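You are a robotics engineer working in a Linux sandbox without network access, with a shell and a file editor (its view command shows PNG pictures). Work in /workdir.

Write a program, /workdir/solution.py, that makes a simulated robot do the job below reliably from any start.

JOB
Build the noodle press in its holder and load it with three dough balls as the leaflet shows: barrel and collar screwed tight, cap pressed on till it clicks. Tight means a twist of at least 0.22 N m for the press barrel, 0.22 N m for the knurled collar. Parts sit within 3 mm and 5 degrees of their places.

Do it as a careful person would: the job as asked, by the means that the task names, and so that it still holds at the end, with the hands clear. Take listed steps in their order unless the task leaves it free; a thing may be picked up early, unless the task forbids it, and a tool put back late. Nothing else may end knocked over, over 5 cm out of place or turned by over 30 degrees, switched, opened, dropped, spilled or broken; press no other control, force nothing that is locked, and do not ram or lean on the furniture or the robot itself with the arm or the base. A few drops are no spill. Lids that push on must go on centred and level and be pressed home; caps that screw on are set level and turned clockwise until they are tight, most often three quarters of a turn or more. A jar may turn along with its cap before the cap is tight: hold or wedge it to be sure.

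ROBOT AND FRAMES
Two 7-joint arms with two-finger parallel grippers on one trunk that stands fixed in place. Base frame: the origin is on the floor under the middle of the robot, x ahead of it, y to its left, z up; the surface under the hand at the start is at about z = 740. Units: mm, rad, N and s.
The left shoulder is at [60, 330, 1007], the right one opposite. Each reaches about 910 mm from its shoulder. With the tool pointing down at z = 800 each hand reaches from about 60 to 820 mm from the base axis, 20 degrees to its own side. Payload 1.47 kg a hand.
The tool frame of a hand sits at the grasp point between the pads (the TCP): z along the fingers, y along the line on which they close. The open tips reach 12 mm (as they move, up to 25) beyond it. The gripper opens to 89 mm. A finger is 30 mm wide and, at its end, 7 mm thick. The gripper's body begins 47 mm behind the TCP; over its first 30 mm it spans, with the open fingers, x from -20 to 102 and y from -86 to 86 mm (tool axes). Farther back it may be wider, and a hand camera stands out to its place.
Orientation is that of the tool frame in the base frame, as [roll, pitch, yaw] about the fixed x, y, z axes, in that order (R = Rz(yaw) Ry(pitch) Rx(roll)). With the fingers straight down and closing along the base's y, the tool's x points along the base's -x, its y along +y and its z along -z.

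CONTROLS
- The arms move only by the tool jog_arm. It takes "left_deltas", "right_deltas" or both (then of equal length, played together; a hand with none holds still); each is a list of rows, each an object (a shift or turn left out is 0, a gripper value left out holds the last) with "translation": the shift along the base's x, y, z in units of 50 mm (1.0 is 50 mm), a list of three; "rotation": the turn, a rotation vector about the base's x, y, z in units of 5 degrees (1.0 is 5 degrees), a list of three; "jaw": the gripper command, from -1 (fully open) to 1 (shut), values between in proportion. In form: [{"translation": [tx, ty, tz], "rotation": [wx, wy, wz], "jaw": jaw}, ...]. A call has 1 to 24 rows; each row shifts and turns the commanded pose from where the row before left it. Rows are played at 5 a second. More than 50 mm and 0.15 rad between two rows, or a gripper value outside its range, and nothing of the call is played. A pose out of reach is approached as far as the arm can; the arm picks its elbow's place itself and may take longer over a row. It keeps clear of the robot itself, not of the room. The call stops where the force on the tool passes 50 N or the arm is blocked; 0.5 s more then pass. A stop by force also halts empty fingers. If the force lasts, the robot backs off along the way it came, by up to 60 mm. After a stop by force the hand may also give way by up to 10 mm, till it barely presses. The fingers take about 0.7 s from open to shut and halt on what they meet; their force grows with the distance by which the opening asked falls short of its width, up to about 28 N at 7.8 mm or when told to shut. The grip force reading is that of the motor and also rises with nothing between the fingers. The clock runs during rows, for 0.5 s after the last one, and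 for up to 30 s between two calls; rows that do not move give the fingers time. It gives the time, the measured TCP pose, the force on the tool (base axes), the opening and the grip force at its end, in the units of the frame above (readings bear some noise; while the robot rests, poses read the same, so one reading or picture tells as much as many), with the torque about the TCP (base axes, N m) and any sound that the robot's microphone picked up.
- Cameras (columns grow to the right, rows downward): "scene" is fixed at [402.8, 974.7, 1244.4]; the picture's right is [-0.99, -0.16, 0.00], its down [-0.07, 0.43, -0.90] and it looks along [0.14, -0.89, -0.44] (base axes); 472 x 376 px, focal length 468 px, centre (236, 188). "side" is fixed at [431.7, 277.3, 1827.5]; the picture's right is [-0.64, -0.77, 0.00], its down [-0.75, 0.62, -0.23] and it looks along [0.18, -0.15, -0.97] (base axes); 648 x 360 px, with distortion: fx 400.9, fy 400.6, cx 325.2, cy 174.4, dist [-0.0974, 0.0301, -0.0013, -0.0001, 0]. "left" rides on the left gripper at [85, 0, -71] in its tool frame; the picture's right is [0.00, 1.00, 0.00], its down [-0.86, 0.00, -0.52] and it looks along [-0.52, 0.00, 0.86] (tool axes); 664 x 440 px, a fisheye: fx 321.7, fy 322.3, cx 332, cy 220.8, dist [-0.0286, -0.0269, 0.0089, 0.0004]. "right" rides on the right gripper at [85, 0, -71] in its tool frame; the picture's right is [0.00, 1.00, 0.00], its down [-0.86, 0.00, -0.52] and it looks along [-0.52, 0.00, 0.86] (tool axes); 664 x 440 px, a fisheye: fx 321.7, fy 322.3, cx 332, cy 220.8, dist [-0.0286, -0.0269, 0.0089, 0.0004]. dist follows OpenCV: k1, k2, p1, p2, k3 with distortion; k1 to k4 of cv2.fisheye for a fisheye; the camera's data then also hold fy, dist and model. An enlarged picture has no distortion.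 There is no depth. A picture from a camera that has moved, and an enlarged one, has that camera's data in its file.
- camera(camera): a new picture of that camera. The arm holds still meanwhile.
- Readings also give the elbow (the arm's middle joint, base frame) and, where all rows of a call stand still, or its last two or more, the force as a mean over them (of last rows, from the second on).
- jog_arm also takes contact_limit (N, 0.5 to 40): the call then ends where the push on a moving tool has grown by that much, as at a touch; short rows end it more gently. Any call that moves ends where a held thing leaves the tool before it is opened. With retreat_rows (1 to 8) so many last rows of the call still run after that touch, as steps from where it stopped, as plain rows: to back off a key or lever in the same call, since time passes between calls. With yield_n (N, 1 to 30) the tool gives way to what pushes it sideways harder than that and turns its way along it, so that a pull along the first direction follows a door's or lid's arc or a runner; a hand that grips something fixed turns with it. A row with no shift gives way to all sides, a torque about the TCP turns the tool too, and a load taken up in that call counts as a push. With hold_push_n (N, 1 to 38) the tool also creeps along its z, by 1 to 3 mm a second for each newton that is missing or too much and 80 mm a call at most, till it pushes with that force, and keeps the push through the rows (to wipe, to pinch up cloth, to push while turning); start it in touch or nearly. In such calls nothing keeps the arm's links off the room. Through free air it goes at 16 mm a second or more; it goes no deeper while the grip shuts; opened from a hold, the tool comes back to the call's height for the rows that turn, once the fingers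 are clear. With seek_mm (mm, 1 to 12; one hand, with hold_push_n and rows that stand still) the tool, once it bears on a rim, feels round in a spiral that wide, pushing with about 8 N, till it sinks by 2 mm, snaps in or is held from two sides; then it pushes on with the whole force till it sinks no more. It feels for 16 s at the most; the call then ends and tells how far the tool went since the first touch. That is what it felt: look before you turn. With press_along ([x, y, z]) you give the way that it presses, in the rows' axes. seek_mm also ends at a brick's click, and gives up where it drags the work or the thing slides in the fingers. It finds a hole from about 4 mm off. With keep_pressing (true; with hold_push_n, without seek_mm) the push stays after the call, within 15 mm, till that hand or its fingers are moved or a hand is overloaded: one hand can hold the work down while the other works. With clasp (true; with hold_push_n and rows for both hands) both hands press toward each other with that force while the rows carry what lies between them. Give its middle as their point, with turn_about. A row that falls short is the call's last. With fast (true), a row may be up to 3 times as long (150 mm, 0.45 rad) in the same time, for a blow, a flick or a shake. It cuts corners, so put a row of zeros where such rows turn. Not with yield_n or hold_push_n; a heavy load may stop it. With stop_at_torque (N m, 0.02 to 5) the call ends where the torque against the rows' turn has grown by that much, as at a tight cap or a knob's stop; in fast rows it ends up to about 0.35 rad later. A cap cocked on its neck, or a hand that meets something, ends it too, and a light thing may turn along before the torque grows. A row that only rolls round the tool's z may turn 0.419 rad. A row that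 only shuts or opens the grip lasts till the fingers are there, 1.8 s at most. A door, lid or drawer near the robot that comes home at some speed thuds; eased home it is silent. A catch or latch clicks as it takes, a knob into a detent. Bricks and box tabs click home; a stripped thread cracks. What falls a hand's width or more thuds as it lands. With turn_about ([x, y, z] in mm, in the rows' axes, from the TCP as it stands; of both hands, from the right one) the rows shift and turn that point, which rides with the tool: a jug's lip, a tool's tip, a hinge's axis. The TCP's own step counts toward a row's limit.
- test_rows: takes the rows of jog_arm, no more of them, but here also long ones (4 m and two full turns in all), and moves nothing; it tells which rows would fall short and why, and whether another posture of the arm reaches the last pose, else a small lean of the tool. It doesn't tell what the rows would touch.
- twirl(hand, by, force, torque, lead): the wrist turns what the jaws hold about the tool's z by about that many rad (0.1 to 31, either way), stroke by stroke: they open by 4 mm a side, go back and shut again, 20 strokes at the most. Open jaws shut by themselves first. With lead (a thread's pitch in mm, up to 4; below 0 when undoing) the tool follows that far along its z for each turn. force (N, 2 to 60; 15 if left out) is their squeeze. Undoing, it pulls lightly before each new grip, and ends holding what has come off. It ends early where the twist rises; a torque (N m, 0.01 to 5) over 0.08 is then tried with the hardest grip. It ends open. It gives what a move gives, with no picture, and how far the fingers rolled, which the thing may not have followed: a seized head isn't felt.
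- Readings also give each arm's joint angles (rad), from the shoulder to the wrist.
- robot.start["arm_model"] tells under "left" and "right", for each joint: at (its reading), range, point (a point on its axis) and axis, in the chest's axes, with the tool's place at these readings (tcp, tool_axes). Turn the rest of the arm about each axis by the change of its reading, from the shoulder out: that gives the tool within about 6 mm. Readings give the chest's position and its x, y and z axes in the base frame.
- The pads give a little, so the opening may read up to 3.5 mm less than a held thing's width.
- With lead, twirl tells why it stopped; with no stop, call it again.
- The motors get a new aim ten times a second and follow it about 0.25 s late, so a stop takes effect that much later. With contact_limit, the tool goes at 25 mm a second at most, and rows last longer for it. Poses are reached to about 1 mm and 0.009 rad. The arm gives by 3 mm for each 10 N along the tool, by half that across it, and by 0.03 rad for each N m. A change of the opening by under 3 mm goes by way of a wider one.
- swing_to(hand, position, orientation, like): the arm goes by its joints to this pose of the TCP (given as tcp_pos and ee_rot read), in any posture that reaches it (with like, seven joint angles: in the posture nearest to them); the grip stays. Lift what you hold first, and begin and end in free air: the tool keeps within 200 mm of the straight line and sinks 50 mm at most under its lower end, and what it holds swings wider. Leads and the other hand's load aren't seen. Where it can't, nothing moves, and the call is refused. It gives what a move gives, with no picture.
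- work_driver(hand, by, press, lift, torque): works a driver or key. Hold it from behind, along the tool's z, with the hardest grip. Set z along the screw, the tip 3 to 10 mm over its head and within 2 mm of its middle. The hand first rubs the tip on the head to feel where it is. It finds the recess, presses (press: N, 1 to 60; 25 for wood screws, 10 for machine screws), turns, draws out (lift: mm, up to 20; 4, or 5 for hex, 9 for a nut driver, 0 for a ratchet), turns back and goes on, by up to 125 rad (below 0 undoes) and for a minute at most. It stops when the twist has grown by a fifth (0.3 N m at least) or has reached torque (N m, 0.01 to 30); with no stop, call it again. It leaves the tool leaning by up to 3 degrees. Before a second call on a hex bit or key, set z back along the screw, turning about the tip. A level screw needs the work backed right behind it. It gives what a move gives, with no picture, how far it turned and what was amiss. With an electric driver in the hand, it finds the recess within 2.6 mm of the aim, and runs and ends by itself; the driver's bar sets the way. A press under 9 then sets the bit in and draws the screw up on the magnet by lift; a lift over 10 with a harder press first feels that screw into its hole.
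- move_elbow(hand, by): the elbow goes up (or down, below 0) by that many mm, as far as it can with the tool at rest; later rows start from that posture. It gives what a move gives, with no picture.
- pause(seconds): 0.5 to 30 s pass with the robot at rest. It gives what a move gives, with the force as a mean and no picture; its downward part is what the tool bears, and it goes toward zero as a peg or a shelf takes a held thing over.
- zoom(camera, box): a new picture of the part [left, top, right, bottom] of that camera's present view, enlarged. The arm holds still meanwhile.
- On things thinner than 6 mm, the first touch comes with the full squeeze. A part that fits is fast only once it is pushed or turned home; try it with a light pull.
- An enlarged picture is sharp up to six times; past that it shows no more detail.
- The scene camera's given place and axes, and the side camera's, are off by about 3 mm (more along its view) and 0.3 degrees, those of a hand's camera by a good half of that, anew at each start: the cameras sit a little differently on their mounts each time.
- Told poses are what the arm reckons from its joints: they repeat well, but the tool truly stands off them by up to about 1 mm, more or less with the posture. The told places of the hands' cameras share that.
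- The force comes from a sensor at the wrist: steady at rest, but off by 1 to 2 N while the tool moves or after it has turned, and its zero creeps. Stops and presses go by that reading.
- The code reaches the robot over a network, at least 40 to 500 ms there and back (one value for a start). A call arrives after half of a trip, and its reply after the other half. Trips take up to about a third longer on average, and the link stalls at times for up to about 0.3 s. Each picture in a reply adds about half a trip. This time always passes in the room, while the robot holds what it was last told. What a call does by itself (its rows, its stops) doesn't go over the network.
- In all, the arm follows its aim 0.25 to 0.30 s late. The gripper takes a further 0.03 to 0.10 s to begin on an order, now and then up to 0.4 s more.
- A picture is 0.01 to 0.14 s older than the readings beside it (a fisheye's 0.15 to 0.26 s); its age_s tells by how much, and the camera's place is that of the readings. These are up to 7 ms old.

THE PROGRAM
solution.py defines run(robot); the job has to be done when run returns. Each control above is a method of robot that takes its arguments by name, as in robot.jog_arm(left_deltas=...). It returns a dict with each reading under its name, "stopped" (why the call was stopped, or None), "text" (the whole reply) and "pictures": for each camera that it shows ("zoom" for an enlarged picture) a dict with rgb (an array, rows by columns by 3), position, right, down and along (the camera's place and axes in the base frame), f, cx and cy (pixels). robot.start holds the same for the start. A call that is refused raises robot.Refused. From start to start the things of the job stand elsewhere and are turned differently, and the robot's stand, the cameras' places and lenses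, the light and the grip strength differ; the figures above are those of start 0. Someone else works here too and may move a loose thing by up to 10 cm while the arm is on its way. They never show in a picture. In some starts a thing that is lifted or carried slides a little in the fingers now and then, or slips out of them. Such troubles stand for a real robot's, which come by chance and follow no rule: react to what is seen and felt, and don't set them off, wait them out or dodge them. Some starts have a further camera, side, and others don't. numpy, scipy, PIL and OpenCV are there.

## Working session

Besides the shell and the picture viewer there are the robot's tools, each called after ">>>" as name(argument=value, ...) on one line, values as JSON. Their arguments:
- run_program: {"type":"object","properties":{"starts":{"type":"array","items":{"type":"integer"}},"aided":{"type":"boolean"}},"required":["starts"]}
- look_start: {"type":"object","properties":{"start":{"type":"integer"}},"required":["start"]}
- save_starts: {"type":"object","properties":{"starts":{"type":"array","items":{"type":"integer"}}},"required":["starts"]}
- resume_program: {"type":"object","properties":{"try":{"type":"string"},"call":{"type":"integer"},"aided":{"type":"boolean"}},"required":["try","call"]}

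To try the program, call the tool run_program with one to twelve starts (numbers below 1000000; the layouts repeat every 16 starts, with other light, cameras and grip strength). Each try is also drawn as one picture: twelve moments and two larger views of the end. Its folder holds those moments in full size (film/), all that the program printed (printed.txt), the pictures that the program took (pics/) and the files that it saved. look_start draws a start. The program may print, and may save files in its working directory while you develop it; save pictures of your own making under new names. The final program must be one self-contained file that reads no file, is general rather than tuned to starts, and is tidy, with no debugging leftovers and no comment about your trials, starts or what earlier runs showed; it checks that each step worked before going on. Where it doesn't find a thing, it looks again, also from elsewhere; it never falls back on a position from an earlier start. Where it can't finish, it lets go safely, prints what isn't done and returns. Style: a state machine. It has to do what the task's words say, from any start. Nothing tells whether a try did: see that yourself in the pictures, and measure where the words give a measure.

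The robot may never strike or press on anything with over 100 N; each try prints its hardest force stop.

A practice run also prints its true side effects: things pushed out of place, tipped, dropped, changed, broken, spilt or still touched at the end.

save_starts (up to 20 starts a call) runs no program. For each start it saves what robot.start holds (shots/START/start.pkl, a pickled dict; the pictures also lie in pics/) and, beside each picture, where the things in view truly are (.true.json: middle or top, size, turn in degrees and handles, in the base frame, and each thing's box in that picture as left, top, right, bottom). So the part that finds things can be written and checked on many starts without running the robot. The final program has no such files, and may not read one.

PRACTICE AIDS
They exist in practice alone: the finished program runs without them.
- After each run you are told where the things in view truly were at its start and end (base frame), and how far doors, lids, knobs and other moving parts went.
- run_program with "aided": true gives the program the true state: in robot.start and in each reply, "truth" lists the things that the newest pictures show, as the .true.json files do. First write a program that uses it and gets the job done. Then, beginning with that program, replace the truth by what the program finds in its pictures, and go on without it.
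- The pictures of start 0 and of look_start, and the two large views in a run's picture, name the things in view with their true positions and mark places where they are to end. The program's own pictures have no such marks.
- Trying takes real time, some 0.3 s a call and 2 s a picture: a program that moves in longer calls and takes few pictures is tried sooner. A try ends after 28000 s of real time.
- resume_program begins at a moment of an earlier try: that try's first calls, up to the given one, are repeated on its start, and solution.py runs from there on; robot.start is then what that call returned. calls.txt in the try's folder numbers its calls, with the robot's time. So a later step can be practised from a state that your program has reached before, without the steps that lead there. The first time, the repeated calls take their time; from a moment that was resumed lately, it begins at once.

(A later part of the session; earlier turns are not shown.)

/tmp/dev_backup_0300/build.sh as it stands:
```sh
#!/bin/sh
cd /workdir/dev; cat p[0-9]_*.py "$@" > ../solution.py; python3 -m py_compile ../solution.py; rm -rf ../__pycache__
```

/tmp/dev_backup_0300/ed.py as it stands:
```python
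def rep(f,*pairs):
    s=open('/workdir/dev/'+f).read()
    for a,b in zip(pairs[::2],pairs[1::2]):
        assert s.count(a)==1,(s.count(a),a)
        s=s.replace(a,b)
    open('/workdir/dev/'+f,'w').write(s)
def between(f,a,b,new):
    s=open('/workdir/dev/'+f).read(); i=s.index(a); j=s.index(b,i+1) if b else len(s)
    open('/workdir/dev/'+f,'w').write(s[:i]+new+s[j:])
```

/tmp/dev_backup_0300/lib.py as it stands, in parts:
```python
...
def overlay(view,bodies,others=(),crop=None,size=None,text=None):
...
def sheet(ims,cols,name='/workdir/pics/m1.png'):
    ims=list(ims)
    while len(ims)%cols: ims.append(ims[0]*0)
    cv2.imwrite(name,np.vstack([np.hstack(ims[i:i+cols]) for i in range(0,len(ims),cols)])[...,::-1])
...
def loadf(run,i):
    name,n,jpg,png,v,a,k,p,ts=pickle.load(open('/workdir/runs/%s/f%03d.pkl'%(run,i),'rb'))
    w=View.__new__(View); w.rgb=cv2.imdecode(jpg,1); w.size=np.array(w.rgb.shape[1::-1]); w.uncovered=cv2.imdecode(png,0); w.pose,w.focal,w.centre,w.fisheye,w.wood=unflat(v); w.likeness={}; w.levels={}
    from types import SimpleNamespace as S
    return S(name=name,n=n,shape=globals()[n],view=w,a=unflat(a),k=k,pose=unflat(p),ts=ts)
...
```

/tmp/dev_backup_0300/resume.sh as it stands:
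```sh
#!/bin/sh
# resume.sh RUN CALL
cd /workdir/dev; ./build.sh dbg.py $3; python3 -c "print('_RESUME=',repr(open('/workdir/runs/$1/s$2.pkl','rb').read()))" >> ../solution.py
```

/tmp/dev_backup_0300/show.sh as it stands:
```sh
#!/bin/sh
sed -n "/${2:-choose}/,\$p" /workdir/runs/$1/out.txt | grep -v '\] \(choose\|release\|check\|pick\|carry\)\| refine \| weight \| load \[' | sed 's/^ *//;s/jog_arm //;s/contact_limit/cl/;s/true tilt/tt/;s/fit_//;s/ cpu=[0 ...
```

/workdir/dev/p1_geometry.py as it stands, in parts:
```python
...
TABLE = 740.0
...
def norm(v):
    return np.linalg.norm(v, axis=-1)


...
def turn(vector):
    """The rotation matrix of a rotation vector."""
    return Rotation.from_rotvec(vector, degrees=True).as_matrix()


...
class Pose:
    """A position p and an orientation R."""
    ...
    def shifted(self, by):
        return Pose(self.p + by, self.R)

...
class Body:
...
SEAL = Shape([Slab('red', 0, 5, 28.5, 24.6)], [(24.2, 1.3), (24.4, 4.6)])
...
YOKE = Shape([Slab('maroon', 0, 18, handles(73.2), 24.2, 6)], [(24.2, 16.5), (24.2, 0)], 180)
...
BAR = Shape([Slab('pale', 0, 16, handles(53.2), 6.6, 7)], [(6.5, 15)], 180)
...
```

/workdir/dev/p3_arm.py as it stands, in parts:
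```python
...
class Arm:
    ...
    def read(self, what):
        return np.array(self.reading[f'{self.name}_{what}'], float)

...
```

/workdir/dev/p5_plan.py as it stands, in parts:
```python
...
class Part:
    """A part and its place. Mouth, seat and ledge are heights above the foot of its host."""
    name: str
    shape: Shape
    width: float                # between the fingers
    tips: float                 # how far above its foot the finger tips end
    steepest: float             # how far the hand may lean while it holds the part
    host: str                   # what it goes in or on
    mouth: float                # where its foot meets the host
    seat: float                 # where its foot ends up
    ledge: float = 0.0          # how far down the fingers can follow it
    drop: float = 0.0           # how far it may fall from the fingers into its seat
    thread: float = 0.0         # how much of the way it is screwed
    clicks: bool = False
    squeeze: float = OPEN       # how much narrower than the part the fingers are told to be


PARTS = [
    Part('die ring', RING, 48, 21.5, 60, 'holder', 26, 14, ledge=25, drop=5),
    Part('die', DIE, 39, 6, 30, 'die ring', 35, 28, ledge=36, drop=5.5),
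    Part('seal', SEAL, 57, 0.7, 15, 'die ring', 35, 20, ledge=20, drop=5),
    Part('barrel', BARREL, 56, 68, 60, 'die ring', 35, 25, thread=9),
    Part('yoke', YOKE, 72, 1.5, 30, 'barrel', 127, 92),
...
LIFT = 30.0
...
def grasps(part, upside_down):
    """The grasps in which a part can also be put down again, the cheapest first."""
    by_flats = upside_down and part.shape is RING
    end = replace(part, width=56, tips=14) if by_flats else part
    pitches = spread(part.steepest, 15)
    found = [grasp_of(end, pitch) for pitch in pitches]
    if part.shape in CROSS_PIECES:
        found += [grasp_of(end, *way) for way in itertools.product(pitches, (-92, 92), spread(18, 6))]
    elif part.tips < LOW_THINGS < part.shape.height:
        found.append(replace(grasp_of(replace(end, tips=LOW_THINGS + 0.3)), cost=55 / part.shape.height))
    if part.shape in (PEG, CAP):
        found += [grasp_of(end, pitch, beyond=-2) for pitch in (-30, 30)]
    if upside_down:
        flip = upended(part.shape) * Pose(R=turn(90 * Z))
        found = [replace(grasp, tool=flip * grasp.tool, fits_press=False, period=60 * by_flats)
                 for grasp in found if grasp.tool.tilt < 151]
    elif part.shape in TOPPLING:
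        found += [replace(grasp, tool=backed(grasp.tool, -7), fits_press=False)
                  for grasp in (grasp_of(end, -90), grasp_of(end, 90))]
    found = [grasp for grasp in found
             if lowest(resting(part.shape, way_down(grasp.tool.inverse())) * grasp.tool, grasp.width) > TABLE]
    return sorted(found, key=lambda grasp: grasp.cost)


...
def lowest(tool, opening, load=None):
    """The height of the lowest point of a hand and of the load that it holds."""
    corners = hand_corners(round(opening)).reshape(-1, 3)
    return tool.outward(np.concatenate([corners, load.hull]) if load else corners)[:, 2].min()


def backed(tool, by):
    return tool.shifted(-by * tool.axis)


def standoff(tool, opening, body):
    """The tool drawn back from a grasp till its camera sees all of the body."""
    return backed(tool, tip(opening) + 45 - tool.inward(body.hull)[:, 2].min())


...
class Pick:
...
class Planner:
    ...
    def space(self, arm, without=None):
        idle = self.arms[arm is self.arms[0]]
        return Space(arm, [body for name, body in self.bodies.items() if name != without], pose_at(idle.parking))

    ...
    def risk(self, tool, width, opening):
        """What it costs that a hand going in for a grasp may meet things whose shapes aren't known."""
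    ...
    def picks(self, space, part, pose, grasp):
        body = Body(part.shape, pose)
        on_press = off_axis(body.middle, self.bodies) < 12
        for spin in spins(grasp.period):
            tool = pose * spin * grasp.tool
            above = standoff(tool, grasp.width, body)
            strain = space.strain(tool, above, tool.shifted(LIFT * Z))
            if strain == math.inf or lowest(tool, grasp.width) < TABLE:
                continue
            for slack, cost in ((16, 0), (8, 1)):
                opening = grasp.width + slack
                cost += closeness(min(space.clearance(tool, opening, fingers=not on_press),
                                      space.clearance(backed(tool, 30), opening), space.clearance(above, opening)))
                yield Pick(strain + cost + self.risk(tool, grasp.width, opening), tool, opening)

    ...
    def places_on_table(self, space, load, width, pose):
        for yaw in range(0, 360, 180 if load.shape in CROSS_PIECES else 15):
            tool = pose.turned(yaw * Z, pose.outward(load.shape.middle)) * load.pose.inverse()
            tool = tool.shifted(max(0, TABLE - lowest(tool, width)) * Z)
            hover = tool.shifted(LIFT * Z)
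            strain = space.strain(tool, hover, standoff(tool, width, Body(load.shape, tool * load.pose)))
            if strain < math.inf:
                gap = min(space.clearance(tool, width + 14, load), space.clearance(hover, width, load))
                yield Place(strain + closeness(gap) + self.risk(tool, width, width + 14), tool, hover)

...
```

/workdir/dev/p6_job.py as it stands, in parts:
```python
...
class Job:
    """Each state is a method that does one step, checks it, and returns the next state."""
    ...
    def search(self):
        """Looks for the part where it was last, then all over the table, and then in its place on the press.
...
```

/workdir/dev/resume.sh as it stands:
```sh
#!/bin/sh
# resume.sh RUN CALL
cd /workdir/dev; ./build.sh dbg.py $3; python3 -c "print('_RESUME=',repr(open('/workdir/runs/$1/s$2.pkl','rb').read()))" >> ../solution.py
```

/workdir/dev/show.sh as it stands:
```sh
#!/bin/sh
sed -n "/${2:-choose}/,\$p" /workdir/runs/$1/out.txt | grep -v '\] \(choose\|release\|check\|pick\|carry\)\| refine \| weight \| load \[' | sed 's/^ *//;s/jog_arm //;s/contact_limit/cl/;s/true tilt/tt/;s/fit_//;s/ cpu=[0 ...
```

View /workdir/pics/leaf.png

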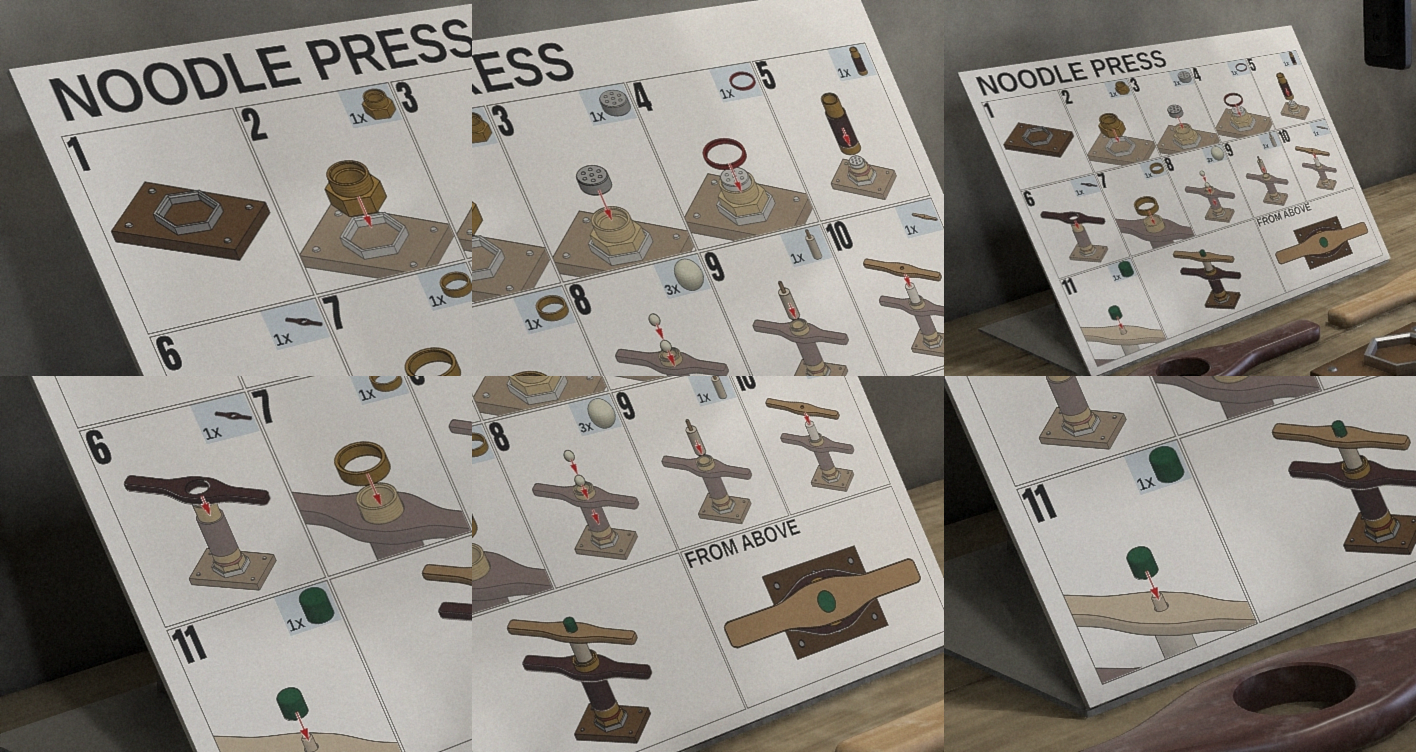

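```bash
cd /workdir; python3 - <<'E'
import glob,json
seen=set()
for f in sorted(glob.glob('shots/*/pics/*.true.json'))[:30]:
    d=json.load(open(f))
    for t in (d if isinstance(d,list) else d.get('things',d)):
        if isinstance(t,dict) and t['name']=='rubber seal':
            k=str({a:b for a,b in t.items() if a not in('box',)})
            if k not in seen: seen.add(k); print(k)
E
cat dev/lib.py; grep -c "pick seal" runs/03*/out.txt | awk -F: '{s+=$2} END{print s}'; grep -h -A1 "\] pick" runs/03[1256]*/out.txt | grep -B1 TROUBLE | grep -v '^--' | sed 's/.*\] pick //' | paste - - | sort | uniq -c | sort -rn | head -40
```

```text
{'name': 'rubber seal', 'centre': [610.0, 256.0, 742.0], 'size': [57.0, 57.0, 5.0], 'yaw': 73.0, 'tilt': 0, 'foot_top_z': [740.0, 745.0]}
{'name': 'rubber seal', 'centre': [551.0, 291.0, 742.0], 'size': [57.0, 57.0, 5.0], 'yaw': 99.0, 'tilt': 0, 'foot_top_z': [740.0, 745.0]}
{'name': 'rubber seal', 'centre': [624.0, 283.0, 752.0], 'size': [57.0, 57.0, 5.0], 'yaw': 97.0, 'tilt': 0, 'foot_top_z': [750.0, 755.0]}
{'name': 'rubber seal', 'centre': [611.0, 247.0, 742.0], 'size': [57.0, 57.0, 5.0], 'yaw': 78.0, 'tilt': 0, 'foot_top_z': [740.0, 745.0]}
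{'name': 'rubber seal', 'centre': [530.0, 147.0, 742.0], 'size': [57.0, 57.0, 5.0], 'yaw': 113.0, 'tilt': 0, 'foot_top_z': [740.0, 745.0]}
{'name': 'rubber seal', 'centre': [618.0, 350.0, 749.0], 'size': [57.0, 57.0, 5.0], 'yaw': 90.0, 'tilt': 14, 'foot_top_z': [738.0, 761.0]}
{'name': 'rubber seal', 'centre': [597.0, 281.0, 742.0], 'size': [57.0, 57.0, 5.0], 'yaw': 80.0, 'tilt': 0, 'foot_top_z': [740.0, 745.0]}
{'name': 'rubber seal', 'centre': [534.0, 264.0, 742.0], 'size': [57.0, 57.0, 5.0], 'yaw': 77.0, 'tilt': 0, 'foot_top_z': [740.0, 745.0]}
import glob,pickle,json,os,time
for f in sorted(glob.glob('/workdir/dev/p[0-9]_*.py')): exec(compile(open(f).read(),f,'exec'))
np.set_printoptions(precision=2,suppress=True,linewidth=200)
def overlay(view,bodies,others=(),crop=None,size=None,text=None):
    im=np.ascontiguousarray(view.rgb).copy(); k=1; o=np.zeros(2)
    uvs=[view.project(b.pose.outward(visible_edges(view,b,others)[0])) for b in bodies]
    if crop and sum(map(len,uvs)):
        a=np.concatenate(uvs); c=(a.min(0)+a.max(0))/2; h=(a.max(0)-a.min(0)).max()/2*crop+4
        k=size/(2*h); o=c-h
        im=cv2.warpAffine(im,np.array([[k,0,-k*o[0]],[0,k,-k*o[1]]]),(size,size),flags=cv2.INTER_CUBIC)
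    elif size:
        k=size/im.shape[1]; im=cv2.warpAffine(im,np.array([[k,0,0],[0,k,0.]]),(size,size),flags=cv2.INTER_AREA)
    for uv in uvs:
        for u in uv: cv2.circle(im,tuple(np.round((u-o)*k*16).astype(int).tolist()),16,(0,255,255),-1,cv2.LINE_AA,4)
    if text:
        for i,t in enumerate(text.split('\n')):
            cv2.putText(im,t,(3,13+14*i),0,0.42,(0,0,0),3); cv2.putText(im,t,(3,13+14*i),0,0.42,(255,255,0),1)
    return im
def sheet(ims,cols,name='/workdir/pics/m1.png'):
    ims=list(ims)
    while len(ims)%cols: ims.append(ims[0]*0)
    cv2.imwrite(name,np.vstack([np.hstack(ims[i:i+cols]) for i in range(0,len(ims),cols)])[...,::-1])
SH={'six-sided die ring':RING,'seven-hole die':DIE,'rubber seal':SEAL,'dark handle yoke':YOKE,'stiff dough ball':BALL,'plunger peg':PEG,'pale plunger bar':BAR,'press barrel':BARREL,'knurled collar':COLLAR,'plunger cap':CAP}
def tbody(t): return Body(SH[t['name']],Pose((*t['centre'][:2],t['foot_top_z'][0] if not t['tilt'] else t['centre'][2]-SH[t['name']].height/2),turn(t['yaw']*Z)))
def fake(name,reading,wood=None):
    a=Arm.__new__(Arm); a.name=name; a.reading=reading; a.wood=wood; a.lens_error=np.zeros(3); a.side=1 if name=='left' else -1; a.shoulder=np.array([60,330*a.side,1007.]); return a
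def load14(d):
    log,T=pickle.load(open(d+'/log.pkl','rb')); wood={}; W=[];Zs=[]
    for k,h,i,r,p,t in log:
        if k=='wide' and i==1: wood[h]=fake(h,r).view_of(p).table_colour()
    for k,h,i,r,p,t in log: (W if k=='wide' else Zs).append((fake(h,r,wood[h]).view_of(p),t))
    return W,Zs,[t for t in T if t['name'] in SH]
D14=sorted(glob.glob('/workdir/runs/014_*'),key=lambda s:int(s.split('start')[1]))
def unflat(x):
    if isinstance(x,(list,tuple)) and len(x) and isinstance(x[0],str):
        return Pose(*x[1:]) if x[0]=='Pose' else Body(globals()[x[1]],Pose(*x[2:]))
    return [unflat(y) for y in x] if isinstance(x,(list,tuple)) else x
def loadf(run,i):
    name,n,jpg,png,v,a,k,p,ts=pickle.load(open('/workdir/runs/%s/f%03d.pkl'%(run,i),'rb'))
    w=View.__new__(View); w.rgb=cv2.imdecode(jpg,1); w.size=np.array(w.rgb.shape[1::-1]); w.uncovered=cv2.imdecode(png,0); w.pose,w.focal,w.centre,w.fisheye,w.wood=unflat(v); w.likeness={}; w.levels={}
    from types import SimpleNamespace as S
    return S(name=name,n=n,shape=globals()[n],view=w,a=unflat(a),k=k,pose=unflat(p),ts=ts)
def loadpic(run,name,wood=None):
    d=json.load(open(f'/workdir/runs/{run}/pics/{name}.json')); d['rgb']=cv2.imread(f'/workdir/runs/{run}/pics/{name}.png')[...,::-1].copy(); return View(d,wood)
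def loads(run,call):
    s=pickle.load(open(f'/workdir/runs/{run}/s{call}.pkl','rb')); s['bodies']={k:Body(globals()[n],Pose(p,R)) for k,(n,p,R) in s['bodies'].items()}; return s
39
      2 seal	  TROUBLE it is not properly between the fingers, which are 4 mm apart
      1 seal	  TROUBLE it is not properly between the fingers, which are 8 mm apart
      1 seal	  TROUBLE it is not properly between the fingers, which are 5 mm apart
      1 seal	  TROUBLE it is not properly between the fingers, which are 0 mm apart
      1 peg	  TROUBLE it is not properly between the fingers, which are 12 mm apart
      1 die	  TROUBLE it is not properly between the fingers, which are 0 mm apart
      1 cap	  TROUBLE it is not properly between the fingers, which are 0 mm apart
      1 barrel	  TROUBLE it is not properly between the fingers, which are 46 mm apart
```

```bash
cd /workdir/dev; python3 - <<'E'
from lib import *
ims=[]
for run,i in [('036_start42',33),('036_start42',36),('036_start42',39),('036_start42',41),('036_start42',43),('036_start42',45)]:
    f=loadf(run,i); ims.append(overlay(f.view,[Body(f.shape,f.pose)],crop=1.5,size=440,text=f'{run} {i}'))
sheet(ims,3)
E
sed -n 104,118p ../runs/036_start42/calls.txt | cut -c1-260
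```

```text
104 193.7 s zoom
105 196.3 s jog_arm
106 200.2 s jog_arm
107 200.5 s zoom
108 203.8 s jog_arm
109 205.2 s jog_arm
110 206.2 s jog_arm
111 207.1 s jog_arm
112 208.1 s jog_arm
113 209.1 s jog_arm
114 211.0 s jog_arm
115 212.8 s jog_arm
116 216.2 s jog_arm
117 216.4 s zoom
118 217.4 s camera
```

View /workdir/pics/m1.png

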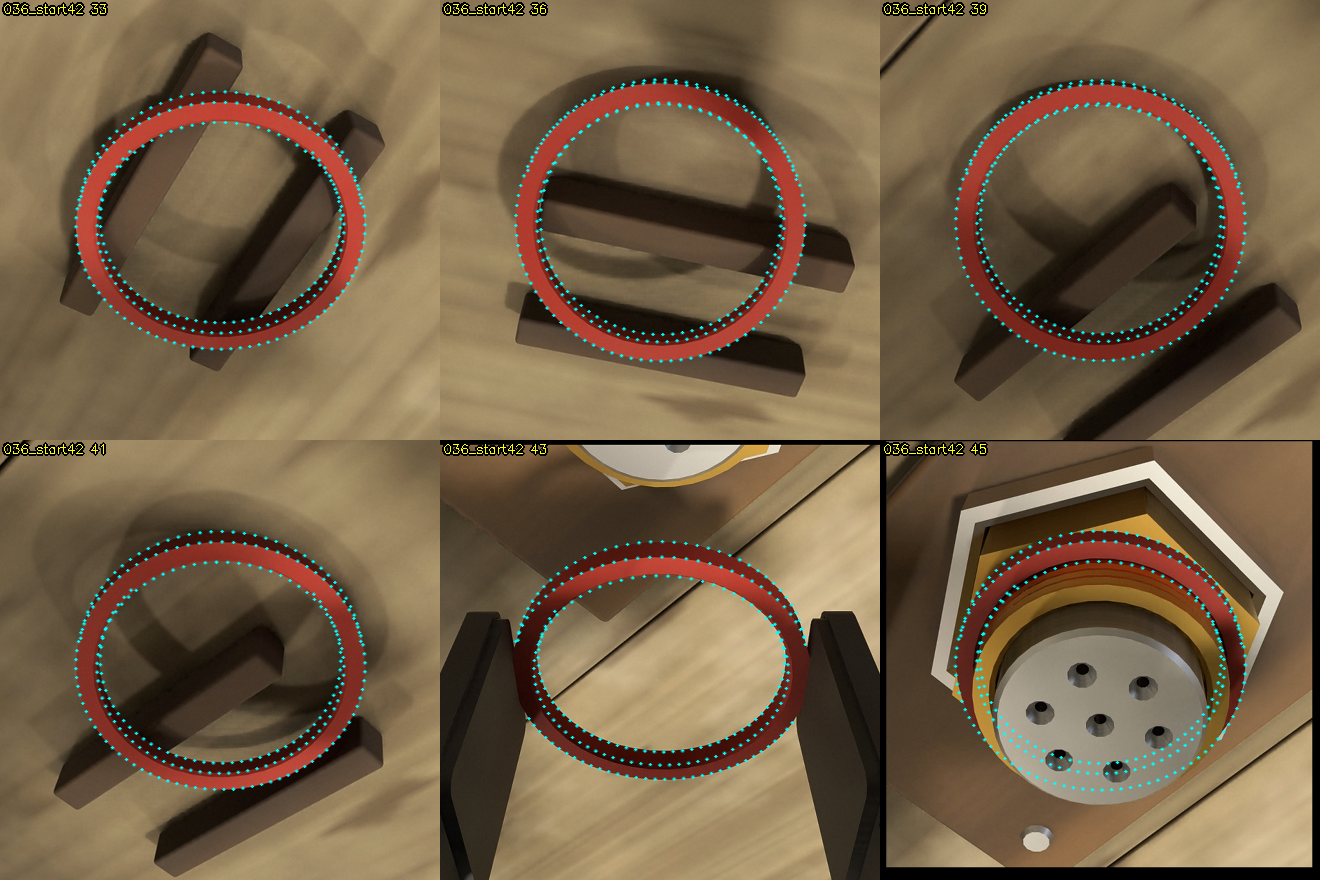

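```bash
cd /workdir/dev; python3 - <<'E'
from lib import *
print([(p.name,len(grasps(p,False)),len(grasps(p,True))) for p in PARTS])
from ed import rep
rep('p5_plan.py',"Part('seal', SEAL, 57, 0.7, 15,","Part('seal', SEAL, 57, -1.5, 15,",
"# how far above its foot the finger tips end","# how far above its foot the finger tips end, if the table lets them",
"grasp.tool, grasp.width) > TABLE]","grasp.tool, grasp.width) > TABLE - 2]",
"""def backed(tool, by):""",'''def clear_of_table(tool, opening):
    return tool.shifted(max(0, TABLE + 0.7 - lowest(tool, opening)) * Z)


def backed(tool, by):''',
"""            tool = pose * spin * grasp.tool
            above = standoff(tool, grasp.width, body)
            strain = space.strain(tool, above, tool.shifted(LIFT * Z))
            if strain == math.inf or lowest(tool, grasp.width) < TABLE:
                continue
""","""            aim = pose * spin * grasp.tool
            tool = clear_of_table(aim, grasp.width)
            above, shallow = standoff(tool, grasp.width, body), norm(tool.p - aim.p)
            strain = space.strain(tool, above, tool.shifted(LIFT * Z))
            if strain == math.inf or shallow > 2.3:
                continue
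""","yield Pick(strain + cost + self.risk(","yield Pick(strain + shallow / 4 + cost + self.risk(",
"""            tool = tool.shifted(max(0, TABLE - lowest(tool, width)) * Z)
""","""            tool = clear_of_table(tool, width)
""")
E
python3 -c "
from lib import *
print([(p.name,len(grasps(p,False)),len(grasps(p,True))) for p in PARTS])"; cat t18.py; ./show.sh 036_start44 "approach die ring" 170 | head -40; ./show.sh 036_start39 "approach yoke" 170 | head -22
```

```text
[('die ring', 10, 5), ('die', 8, 0), ('seal', 3, 0), ('barrel', 11, 5), ('yoke', 75, 15), ('collar', 9, 3), ('dough ball 1', 7, 0), ('dough ball 2', 7, 0), ('dough ball 3', 7, 0), ('peg', 13, 4), ('bar', 75, 15), ('cap', 12, 3)]
[('die ring', 10, 5), ('die', 8, 1), ('seal', 3, 0), ('barrel', 11, 5), ('yoke', 75, 15), ('collar', 9, 3), ('dough ball 1', 8, 0), ('dough ball 2', 8, 0), ('dough ball 3', 8, 0), ('peg', 13, 5), ('bar', 75, 15), ('cap', 12, 3)]
from t17 import *
import t17
def planner_of(run,call):
    s=loads(run,call); arms=[fake('left',None),fake('right',None)]
    b=np.unpackbits(s['bare']); w=GROUND.shape[1]; n=len(b)//w
    bare=np.zeros(GROUND.shape[:2],np.float32); bare[-n:]=b[:n*w].reshape(n,w)
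    return Planner(arms,s['bodies'],bare,s['built'],[]),s
if __name__=='__main__':
  pl,s=planner_of('035_start33',73)
  for i in range(5):
    t=time.time(); part=pl.next_part(); plan=pl.plan(part); print(part.name,pl.unhindered().cost,pl.easiest(PARTS[pl.built]).cost,plan.cost,plan.aside)
    if not plan.aside: break
    b=pl.bodies.pop(part.name); load=Body(part.shape,plan.pick.tool.inverse()*b.pose)
    place=pl.spot_aside(plan.arm,part,load,plan.grasp.width,b.middle); pl.bodies[part.name]=Body(part.shape,place.tool*load.pose); print(b.middle,pl.bodies[part.name].middle,time.time()-t)
[60 t=99] approach die ring
#28 loose RING [430.2 173.7 757.5] tilt 0.0 yaw 56.9 e 0.88 c 0.87 err [0.2 0.7 0.5] tt 0 yaw -123.0
plan left cost 0.0 grasp 0.0 lean 0 twist 155 open 64 
64 {'cl': 4} [430.3, 174.2, 795.1] F [0.1, 0.8, 1.2] w 63.9 touch
TROUBLE the fingers met something on the way down
[64 t=110] recover die ring
[66 t=115] search die ring
#29 loose RING [419.5 174.9 757.5] tilt 0.0 yaw 55.9 e 0.02 c 0.12 err [46.5 20.9 0.5] tt 0 yaw -128.0
#30 loose RING [372.8 154.2 757.5] tilt 0.0 yaw 52.1 e 0.89 c 0.93 err [-0.2 0.2 0.5] tt 0 yaw -128.0
[69 t=115] approach die ring
#31 loose RING [372.5 155.2 757.5] tilt 0.0 yaw 51.8 e 0.84 c 0.89 err [-0.5 1.2 0.5] tt 0 yaw -128.0
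plan left cost 0.1 grasp 0.0 lean 0 twist 156 open 64 
#33 freely RING [582.6 22.1 804.5] tilt 0.5 yaw 30.6 e 0.91 c 0.70 err [0.6 0.1 0.5] tt 0 yaw -150.0
#34 level HOLDER [595.5 -29.8 752.6] tilt 0.0 yaw 90.2 e 0.90 c 0.89 
[82 t=137] insert die ring
88 {'cl': 4} [594.8, -28.5, 797.9] F [0.7, 0.2, -2.3] w 47.1 touch
#35 freely RING [596.3 -29.8 772.1] tilt 0.4 yaw 89.7 e 0.92 c 0.81 err [1.3 0.2 1.1] tt 0 yaw -150.0
[92 t=152] accept die ring
[92 t=152] approach die
#36 loose DIE [471.8 -14.1 747.0] tilt 0.0 yaw 29.2 e 0.92 c 0.78 err [0.8 0.9 0.0] tt 0 yaw 89.0
plan left cost 0.2 grasp 0.0 lean 0 twist 144 open 55 
TROUBLE it is not properly between the fingers, which are 0 mm apart
[103 t=169] recover die
[105 t=174] search die
#37 loose BALL [479.0 -70.0 753.8] tilt 0.0 yaw -0.0 e 0.90 c 1.00 err [ 0.0 0.0 -0.2] tt 0 yaw 155.0
#38 loose DIE [470.9 -15.0 747.0] tilt 0.0 yaw -29.8 e 0.95 c 0.85 err [-0.1 -0.0 -0.0] tt 0 yaw 90.0
#39 loose SEAL [530.4 146.5 742.5] tilt 0.0 yaw 0.0 e 0.84 c 1.00 err [ 0.4 -0.5 0.5] tt 0 yaw 113.0
#40 loose BARREL [493.0 301.7 803.5] tilt 0.0 yaw -0.0 e 0.85 c 0.82 err [ 0.0 -0.3 0.5] tt 0 yaw 124.0
#41 loose YOKE [718.4 154.7 749.0] tilt 0.0 yaw 90.0 e 0.82 c 0.95 err [ 1.4 -0.3 -0.0] tt 0 yaw -90.0
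#42 loose BALL [535.1 69.2 753.8] tilt 0.0 yaw -0.0 e 0.90 c 1.00 err [ 0.1 -0.8 -0.2] tt 0 yaw 171.0
#43 loose BALL [ 500.1 -376.9 753.8] tilt 0.0 yaw 0.0 e 0.95 c 0.98 err [ 1.1 -0.9 -0.2] tt 0 yaw 19.0
#44 loose PEG [ 588.1 -281.3 792.5] tilt 0.0 yaw -0.0 e 0.82 c 1.00 err [ 1.1 -0.3 0.5] tt 0 yaw 117.0
#45 loose BAR [ 729.2 -184.5 748.0] tilt 0.0 yaw 81.6 e 0.74 c 0.86 err [2.2 1.5 0.0] tt 0 yaw 81.0
#46 loose CAP [ 612.5 -212.9 750.5] tilt 0.0 yaw -0.0 e 0.91 c 1.00 err [1.5 0.1 0.5] tt 0 yaw -168.0
#47 loose COLLAR [ 400.1 -211.0 747.0] tilt 0.0 yaw 0.0 e 0.90 c 1.00 err [0.1 0.0 0.0] tt 0 yaw 12.0
[126 t=198] approach die
#48 loose DIE [471.0 -14.3 747.0] tilt 0.0 yaw -29.8 e 0.91 c 0.79 err [0.0 0.7 0.0] tt 0 yaw 90.0
plan left cost 0.2 grasp 0.0 lean 0 twist 145 open 55 
#50 freely DIE [581.5 24.3 817.4] tilt 0.4 yaw -29.7 e 0.92 c 0.73 err [0.5 0.3 0.4] tt 1 yaw 90.0
#51 level RING [595.9 -29.8 771.5] tilt 0.0 yaw 90.0 e 0.84 c 0.94 err [0.9 0.2 0.5] tt 0 yaw -150.0
[181 t=388] approach yoke
#53 loose YOKE [723.1 233.6 749.0] tilt 0.0 yaw 88.1 e 0.74 c 0.94 err [0.1 0.6 0.0] tt 0 yaw 88.0
plan left cost 4.8 grasp 0.0 lean 0 twist 96 open 88 
#55 freely YOKE [523.8 163.1 935.9] tilt 1.1 yaw 89.9 e 0.77 c 0.70 err [-0.2 0.1 -0.1] tt 0 yaw 90.0
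#56 level BARREL [595.2 118.5 842.5] tilt 0.0 yaw 90.0 e 0.74 c 0.82 err [ 0.2 -1.5 0.5] tt 0 yaw -127.0
[196 t=428] insert yoke
201 {'cl': 4} [594.9, 119.7, 921.6] F [0.1, 1.4, -1.4] w 72.0 touch
#58 freely YOKE [595.0 118.0 911.8] tilt 7.0 yaw 90.0 e 0.79 c 0.74 err [-0.0 -0.0 0.8] tt 6 yaw 90.0
TROUBLE it has slid in the fingers
[202 t=437] recover yoke
#60 freely YOKE [524.6 163.3 935.7] tilt 0.4 yaw 89.8 e 0.79 c 0.72 err [0.6 0.3 0.7] tt 1 yaw 90.0
#61 level BARREL [595.3 118.8 842.5] tilt 0.0 yaw 90.0 e 0.78 c 0.81 err [ 0.3 -1.2 0.5] tt 0 yaw -126.0
[206 t=442] insert yoke
213 {'cl': 4} [595.0, 122.1, 890.1] F [0.0, 0.2, 0.3] w 72.0 touch
#62 freely YOKE [595.2 119.2 878.8] tilt 1.2 yaw 89.7 e 0.80 c 0.84 err [ 0.2 0.2 -1.2] tt 0 yaw 90.0
[217 t=463] accept yoke
[217 t=463] approach collar
#63 loose COLLAR [451.3 80.0 747.0] tilt 0.0 yaw -75.4 e 0.92 c 1.00 err [ 0.3 -1.0 0.0] tt 0 yaw 173.0
plan left cost 0.6 grasp 0.0 lean 0 twist 122 open 74 
#65 freely COLLAR [556.6 157.9 933.4] tilt 0.1 yaw -30.0 e 0.95 c 0.97 err [ 0.6 -0.1 0.4] tt 0 yaw -141.0
#66 level BARREL [595.7 119.3 842.5] tilt 0.0 yaw 90.0 e 0.85 c 0.69 err [ 0.7 -0.7 0.5] tt 0 yaw -126.0
[227 t=482] insert collar
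```

```bash
cd /workdir/dev; cat > x4.py <<'E'

# ---- test: cross pieces put on askew
_seat_of=seat_of; _SK=[0]
def seat_of(part,bodies):
    s=_seat_of(part,bodies)
    return s*Pose(R=turn(_SK[0]*Z))
_ins=Job.insert
def _ins2(self):
    _SK[0]={YOKE:_SKEW[0],BAR:_SKEW[1]}.get(self.part.shape,0)
    try: return _ins(self)
    finally: _SK[0]=0
Job.insert=_ins2
_SKEW=(-9,10)
E
grep -n "\] choose\|\] approach" ../runs/036_start42/out.txt | head -20; ./resume.sh 036_start42 104 x4.py
```

```text
26:[52 t=94 cpu=26] choose die ring
27:[52 t=94 cpu=26] approach die ring
43:[76 t=138 cpu=29] choose die ring
44:[76 t=138 cpu=30] approach die
62:[104 t=193 cpu=34] choose die
63:[104 t=193 cpu=34] approach seal
73:[119 t=216 cpu=37] choose seal
74:[119 t=216 cpu=37] approach seal
84:[134 t=241 cpu=40] choose seal
85:[134 t=241 cpu=40] approach seal
94:[147 t=265 cpu=42] choose seal
95:[147 t=265 cpu=42] approach seal
111:[167 t=302 cpu=48] choose seal
112:[167 t=302 cpu=48] approach barrel
133:[195 t=441 cpu=50] choose barrel
134:[195 t=441 cpu=58] approach cap
144:[210 t=470 cpu=62] choose cap
145:[210 t=470 cpu=68] approach cap
155:[231 t=524 cpu=75] choose cap
156:[231 t=524 cpu=80] approach yoke
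```

>>> resume_program(try="036_start42", call=104, aided=true)

```text
start 42: the program ran to its end; ended at 1118 s after 347 calls; force stops 0; side effects: none; picture: runs/037_start42/film.png
truly, at the start (base frame, mm): six-sided die ring middle [483.0, 177.0, 757.0], turned 10.0 degrees; seven-hole die middle [543.0, 303.0, 747.0], turned 56.0 degrees; rubber seal middle [624.0, 283.0, 752.0], turned 97.0 degrees; dark handle yoke middle [744.0, 197.0, 749.0], turned -93.0 degrees; stiff dough ball middle [334.0, -218.0, 754.0], turned 97.0 degrees; stiff dough ball middle [531.0, -157.0, 762.0], turned 72.0 degrees; stiff dough ball middle [618.0, -195.0, 754.0], turned 159.0 degrees; plunger peg middle [464.0, -169.0, 792.0], turned -76.0 degrees; pale plunger bar middle [738.0, -183.0, 748.0], turned 91.0 degrees; press barrel middle [630.0, 140.0, 803.0], turned 39.0 degrees; knurled collar middle [449.0, -20.0, 747.0], turned 144.0 degrees; plunger cap middle [581.0, -105.0, 750.0], turned -66.0 degrees
truly, at the end (base frame, mm): six-sided die ring middle [595.0, 20.0, 771.0], turned -28.0 degrees; seven-hole die middle [595.0, 20.0, 789.0], turned 93.0 degrees; rubber seal middle [595.0, 20.0, 776.0], turned -157.0 degrees; dark handle yoke middle [596.0, 20.0, 880.0], turned -100.0 degrees; stiff dough ball middle [591.0, 23.0, 862.0], turned 50.0 degrees; stiff dough ball middle [591.0, 23.0, 810.0], turned -99.0 degrees; stiff dough ball middle [599.0, 17.0, 836.0], turned 143.0 degrees; plunger peg middle [597.0, 19.0, 928.0], turned -59.0 degrees; pale plunger bar middle [598.0, 18.0, 959.0], turned 90.0 degrees; press barrel middle [595.0, 20.0, 842.0], turned 32.0 degrees; knurled collar middle [595.0, 20.0, 896.0],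 turned 178.0 degrees; plunger cap middle [599.0, 18.0, 978.0], turned -56.0 degrees; purple lined steaming tray middle [580.0, -495.0, 765.0], turned -96.0 degrees
cap: it is not properly between the fingers, which are 0 mm apart
yoke: it has slid in the fingers
dough ball 1: the fingers met something on the way down
The press is built and loaded.
```

```bash
cd /workdir/dev; ./show.sh 037_start42 "approach yoke" 200 | head -62;  ./show.sh 037_start42 "accept cap" 200 | head -20
```

```text
[86 t=455] approach yoke
#16 loose YOKE [744.0 198.4 749.0] tilt 0.0 yaw 87.1 e 0.67 c 0.95 err [0.0 1.4 0.0] tt 0 yaw -93.0
plan left cost 6.1 grasp 0.0 lean 0 twist 98 open 88 
#18 freely YOKE [523.8 64.9 936.3] tilt 0.3 yaw 90.3 e 0.80 c 0.70 err [-0.2 0.9 1.3] tt 0 yaw -90.0
#19 level BARREL [595.6 19.9 842.5] tilt 0.0 yaw 89.9 e 0.72 c 0.83 err [ 0.6 -0.1 0.5] tt 0 yaw 33.0
[101 t=492] insert yoke
107 {'cl': 4} [596.6, 19.3, 925.0] F [-0.1, -0.2, 1.0] w 72.0 touch
#21 freely YOKE [596.2 18.9 915.7] tilt 1.6 yaw 80.8 e 0.81 c 0.86 err [0.2 0.9 0.7] tt 1 yaw -99.0
109 {'hold_push_n': 6, 'seek_mm': 3} [595.3, 19.3, 918.3] F [-0.3, -0.4, 1.1] w 72.0 the left: [-1.2, 0.1, -6.7] stopped in row 3 (left hand): sank
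110 {'cl': 4} [595.3, 19.3, 918.3] F [0.5, -0.2, 0.3] w 72.0 touch
#23 freely YOKE [594.6 17.8 909.0] tilt 19.2 yaw 80.3 e 0.88 c 0.77 err [-0.4 0.8 1.0] tt 18 yaw -100.0
TROUBLE it has slid in the fingers
[111 t=512] recover yoke
#25 freely YOKE [526.1 63.7 936.7] tilt 0.3 yaw 89.9 e 0.83 c 0.82 err [0.1 0.7 0.7] tt 1 yaw -90.0
#26 level BARREL [595.6 20.3 842.5] tilt 0.0 yaw 89.9 e 0.74 c 0.74 err [0.6 0.3 0.5] tt 0 yaw 33.0
[115 t=520] insert yoke
122 {'cl': 4} [596.6, 25.2, 889.0] F [0.2, 0.9, 0.6] w 72.0 touch
#27 freely YOKE [595.6 19.7 879.0] tilt 2.4 yaw 80.7 e 0.86 c 0.76 err [-0.4 -0.3 -1.0] tt 0 yaw -99.0
[126 t=543] accept yoke
[126 t=543] approach collar
#28 loose COLLAR [449.1 -19.2 747.0] tilt 0.0 yaw -0.0 e 0.92 c 1.00 err [0.1 0.8 0.0] tt 0 yaw 144.0
plan left cost 0.6 grasp 0.0 lean 0 twist 132 open 74 
#30 freely COLLAR [556.3 58.7 933.5] tilt 0.5 yaw 45.1 e 0.95 c 0.94 err [ 0.3 -0.3 0.5] tt 0 yaw -171.0
#31 level BARREL [595.3 19.9 842.5] tilt 0.0 yaw 89.9 e 0.76 c 0.77 err [ 0.3 -0.1 0.5] tt 0 yaw 33.0
[140 t=568] insert collar
146 {'cl': 4} [595.0, 20.0, 921.3] F [-1.0, -0.1, -0.3] w 57.2 touch
[146 t=579] engage collar
147 {'hold_push_n': 8} [595.9, 19.7, 921.4] F [-3.1, 1.3, 7.5] w 57.2
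[147 t=581] screw collar
148 twirl {} [595.7, 20.1, 918.4] F [0.0, -0.5, 0.3] w 71.6 fingers rolled: 6.283 strokes: 4
149 twirl {} [596.1, 19.8, 916.0] F [0.0, -0.3, 0.2] w 71.6 fingers rolled: 6.283 strokes: 4
150 twirl {} [596.4, 20.4, 914.5] F [-0.1, -0.4, 0.5] w 71.6 fingers rolled: 6.283 strokes: 4
151 twirl {} [595.7, 20.1, 914.7] F [0.0, -0.4, 0.4] w 72.0 fingers rolled: 0.192 strokes: 2 stopped: the twist at the wrist rose to the torque asked for
[151 t=680] accept collar
[154 t=684] square collar
#32 freely YOKE [595.2 19.7 880.2] tilt 1.5 yaw 79.7 e 0.74 c 0.72 err [-0.8 -0.3 0.2] tt 0 yaw -100.0
162 {'turn_about': [np.float64(0.18455816398090974), np.float64(-0.14067736070277803), np.float64(-19.3947381797027)], 'stop_at_torque': 0.18} [595.2, 19.6, 890.3] F [0.5, -0.8, 0.3] w 72.0 stopped in
#33 freely YOKE [595.1 19.0 879.0] tilt 0.5 yaw 79.2 e 0.78 c 0.84 err [ 0.1 -1.0 -1.0] tt 0 yaw -101.0
171 {'turn_about': [np.float64(-0.415441836019113), np.float64(-0.3406773607027773), np.float64(-19.3947381797027)], 'stop_at_torque': 0.18} [595.7, 20.1, 890.4] F [0.1, -0.5, 0.1] w 72.0 stopped in r
#34 freely YOKE [595.2 19.0 879.0] tilt 0.7 yaw 79.8 e 0.80 c 0.84 err [-0.8 -1.0 -1.0] tt 0 yaw -100.0
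180 {'turn_about': [np.float64(-0.11544183601904479), np.float64(0.4593226392972234), np.float64(-18.794738179702676)], 'stop_at_torque': 0.18} [595.3, 19.5, 889.8] F [-0.2, -0.1, 0.0] w 72.0 stopped 
[182 t=751] approach dough ball 1
#35 loose BALL [ 530.8 -156.5 762.8] tilt 0.0 yaw 0.0 e 0.98 c 0.72 err [-0.2 0.5 0.8] tt 0 yaw 72.0
plan right cost 2.8 grasp 0.0 lean 0 twist 200 open 44 
186 {'cl': 4} [531.4, -157.8, 842.0] F [-0.9, 0.8, 1.4] w 44.4 touch
TROUBLE the fingers met something on the way down
[186 t=762] recover dough ball 1
[188 t=767] search dough ball 1
#36 loose BALL [ 530.4 -156.1 761.8] tilt 0.0 yaw 0.0 e 0.97 c 0.84 err [-0.6 0.9 -0.2] tt 0 yaw 72.0
[189 t=767] approach dough ball 1
#37 loose BALL [ 531.0 -156.3 762.7] tilt 0.0 yaw 0.0 e 0.96 c 0.87 err [-0.0 0.7 0.7] tt 0 yaw 72.0
plan right cost 4.8 grasp 1.6 lean 30 twist 247 open 44 
#39 freely BALL [630.2 -12.8 939.2] tilt 0.1 yaw -165.3 e 0.93 c 0.95 err [ 1.2 -0.8 0.2] tt 1 yaw -93.0
#40 level BARREL [594.8 20.3 842.5] tilt 0.0 yaw 89.9 e 0.78 c 0.88 err [-0.2 0.3 0.5] tt 0 yaw 32.0
[200 t=799] insert dough ball 1
207 {} [590.7, 23.6, 935.6] F [0.0, -0.4, 0.3] w 41.6 heard: thud
#41 level BARREL [595.2 20.2 842.5] tilt 0.0 yaw 89.9 e 0.72 c 1.00 err [0.2 0.2 0.5] tt 0 yaw 32.0
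[211 t=818] accept dough ball 1
[211 t=818] approach dough ball 2
#43 loose BALL [ 617.0 -193.3 753.9] tilt 0.0 yaw 0.0 e 0.90 c 0.81 err [-1.0 1.7 -0.1] tt 0 yaw 159.0
plan right cost 1.2 grasp 0.6 lean 15 twist 248 open 44 
#45 freely BALL [607.6 -27.5 940.1] tilt 0.2 yaw 165.0 e 0.90 c 0.81 err [ 0.6 -0.5 0.1] tt 1 yaw -36.0
[331 t=1075] accept cap
[334 t=1081] square cap
#74 freely BAR [599.2 19.2 960.3] tilt 7.9 yaw 100.5 e 0.86 c 0.71 err [0.2 0.2 1.3] tt 3 yaw 101.0
342 {'turn_about': [np.float64(-0.8667570017328217), np.float64(-0.13717157901325905), np.float64(-24.38762249019021)], 'stop_at_torque': 0.3} [598.9, 18.5, 975.3] F [-0.3, -0.3, -0.3] w 52.0
#75 freely BAR [598.4 18.5 960.3] tilt 3.3 yaw 89.9 e 0.90 c 0.56 err [0.4 0.5 1.3] tt 3 yaw 90.0
[345 t=1111] finish bar
```

```bash
cd /workdir; python3 - <<'E'
import glob,re
for f in sorted(glob.glob('runs/0[23]*/out.txt')):
    L=open(f).read().split('\n')
    a=[i for i,l in enumerate(L) if '] accept yoke' in l]; b=[i for i,l in enumerate(L) if '] square collar' in l]
    if not a or not b: continue
    def g(l):
        m=re.search(r'tilt (\S+) yaw (\S+) .*true tilt (\d+) yaw (\S+)',l); 
        return m and ((float(m[2])%180)-90,(float(m[4])%180)-90)
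    j=max(k for k in range(a[-1]) if 'YOKE' in L[k])
    tw=[re.search(r'\] F',l) and l.split('} [')[1].split(']')[0].split(',')[2] for l in L[a[-1]:b[0]] if ' twirl ' in l or "'hold_push_n': 8" in l]
    n=sum('turn_about' in l for l in L[b[0]:b[0]+12])
    print(f.split('/')[1],'before %.1f %.0f'%g(L[j]),'after %.1f %.0f'%(g(L[b[0]+1]) or (99,99)),n,*tw)
E
```

```text
022_start5 before 2.3 2 after -0.9 -1 0  921.0  918.2  915.5  912.1  912.4
022_start6 before 1.4 1 after -0.7 -1 0  921.3  918.3  916.1  914.3  914.8
022_start7 before 2.9 3 after 5.2 5 0  921.3  919.4  916.2  913.7  913.6
023_start10 before -0.4 -1 after -3.8 -3 0  921.3  919.0  916.7  915.3  915.6
023_start11 before -0.4 0 after -2.5 -2 0  921.5  919.2  917.2  914.5  914.6
023_start8 before 0.1 0 after -1.8 -2 0  921.0  918.8  915.9  913.3  912.9
023_start9 before -0.8 -1 after -2.7 -3 0  922.0  918.2  916.0  913.1  913.4
026_start12 before -0.2 0 after -4.4 -5 0  922.1  919.3  917.2  915.5  915.4
026_start13 before 0.2 0 after -2.1 -2 0  921.2  918.7  916.6  915.3  915.4
026_start15 before 0.0 0 after -2.9 -2 0  921.6  919.3  916.6  914.4  914.5
031_start14 before 0.1 0 after -5.1 -5 0  921.1  918.9  917.4  914.8  915.1
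032_start1 before 0.2 0 after -0.4 0 0  920.2  917.8  915.0  912.3  912.3
032_start15 before -0.4 0 after -2.5 -2 0  921.8  919.8  917.3  914.8  915.0
032_start16 before 0.2 0 after -5.8 -6 0  922.0  918.0  915.6  913.3  913.2
032_start18 before -0.2 0 after -3.6 -3 0  921.2  918.1  915.6  913.7  913.8
032_start19 before -0.1 0 after -1.2 -2 0  922.2  920.4  917.9  915.8  916.3
032_start20 before -0.4 0 after -4.7 -5 0  921.4  918.4  915.2  913.1  913.1
032_start22 before -0.7 -1 after 2.6 3 0  921.5  918.8  915.9  914.1  914.4
032_start5 before -0.6 -1 after -2.6 -3 0  920.7  918.9  916.5  914.0  913.7
033_start24 before 0.8 1 after -3.4 -3 0  921.3  918.6  915.9  913.4  913.5
033_start25 before -0.1 0 after -0.9 -1 0  921.7  918.6  916.5  914.4  914.2
033_start26 before 0.5 1 after 9.6 36 0  911.6  911.8  912.0  912.1  912.7  912.7  919.0  912.2  913.7  914.1  917.2  920.5  930.9  930.9
035_start27 before -0.2 0 after -0.2 0 0
035_start28 before -0.4 0 after -0.3 0 0
035_start29 before 0.0 0 after 0.2 0 0
035_start30 before -0.1 0 after -0.5 0 0
036_start39 before -0.3 0 after -1.0 -1 0  921.7  918.7  915.6  913.4  913.4
036_start40 before 0.2 0 after -2.2 -2 0  920.3  917.7  915.3  913.3  913.7
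036_start41 before 0.1 0 after 0.3 0 0  921.4  919.4  917.0  915.1  915.0
036_start42 before -0.6 -1 after -3.0 -3 2  921.0  918.5  916.5  915.4  915.2
036_start43 before 0.5 0 after 1.5 1 0  921.5  917.7  914.7  912.4  912.4
036_start44 before 0.2 0 after 1.5 2 0  920.2  916.4  913.6  911.4  911.9
036_start45 before -0.1 0 after -1.3 -1 0  921.0  917.9  915.6  912.7  912.9
037_start42 before -9.3 -9 after -10.3 -10 3  921.4  918.4  916.0  914.5  914.7
```

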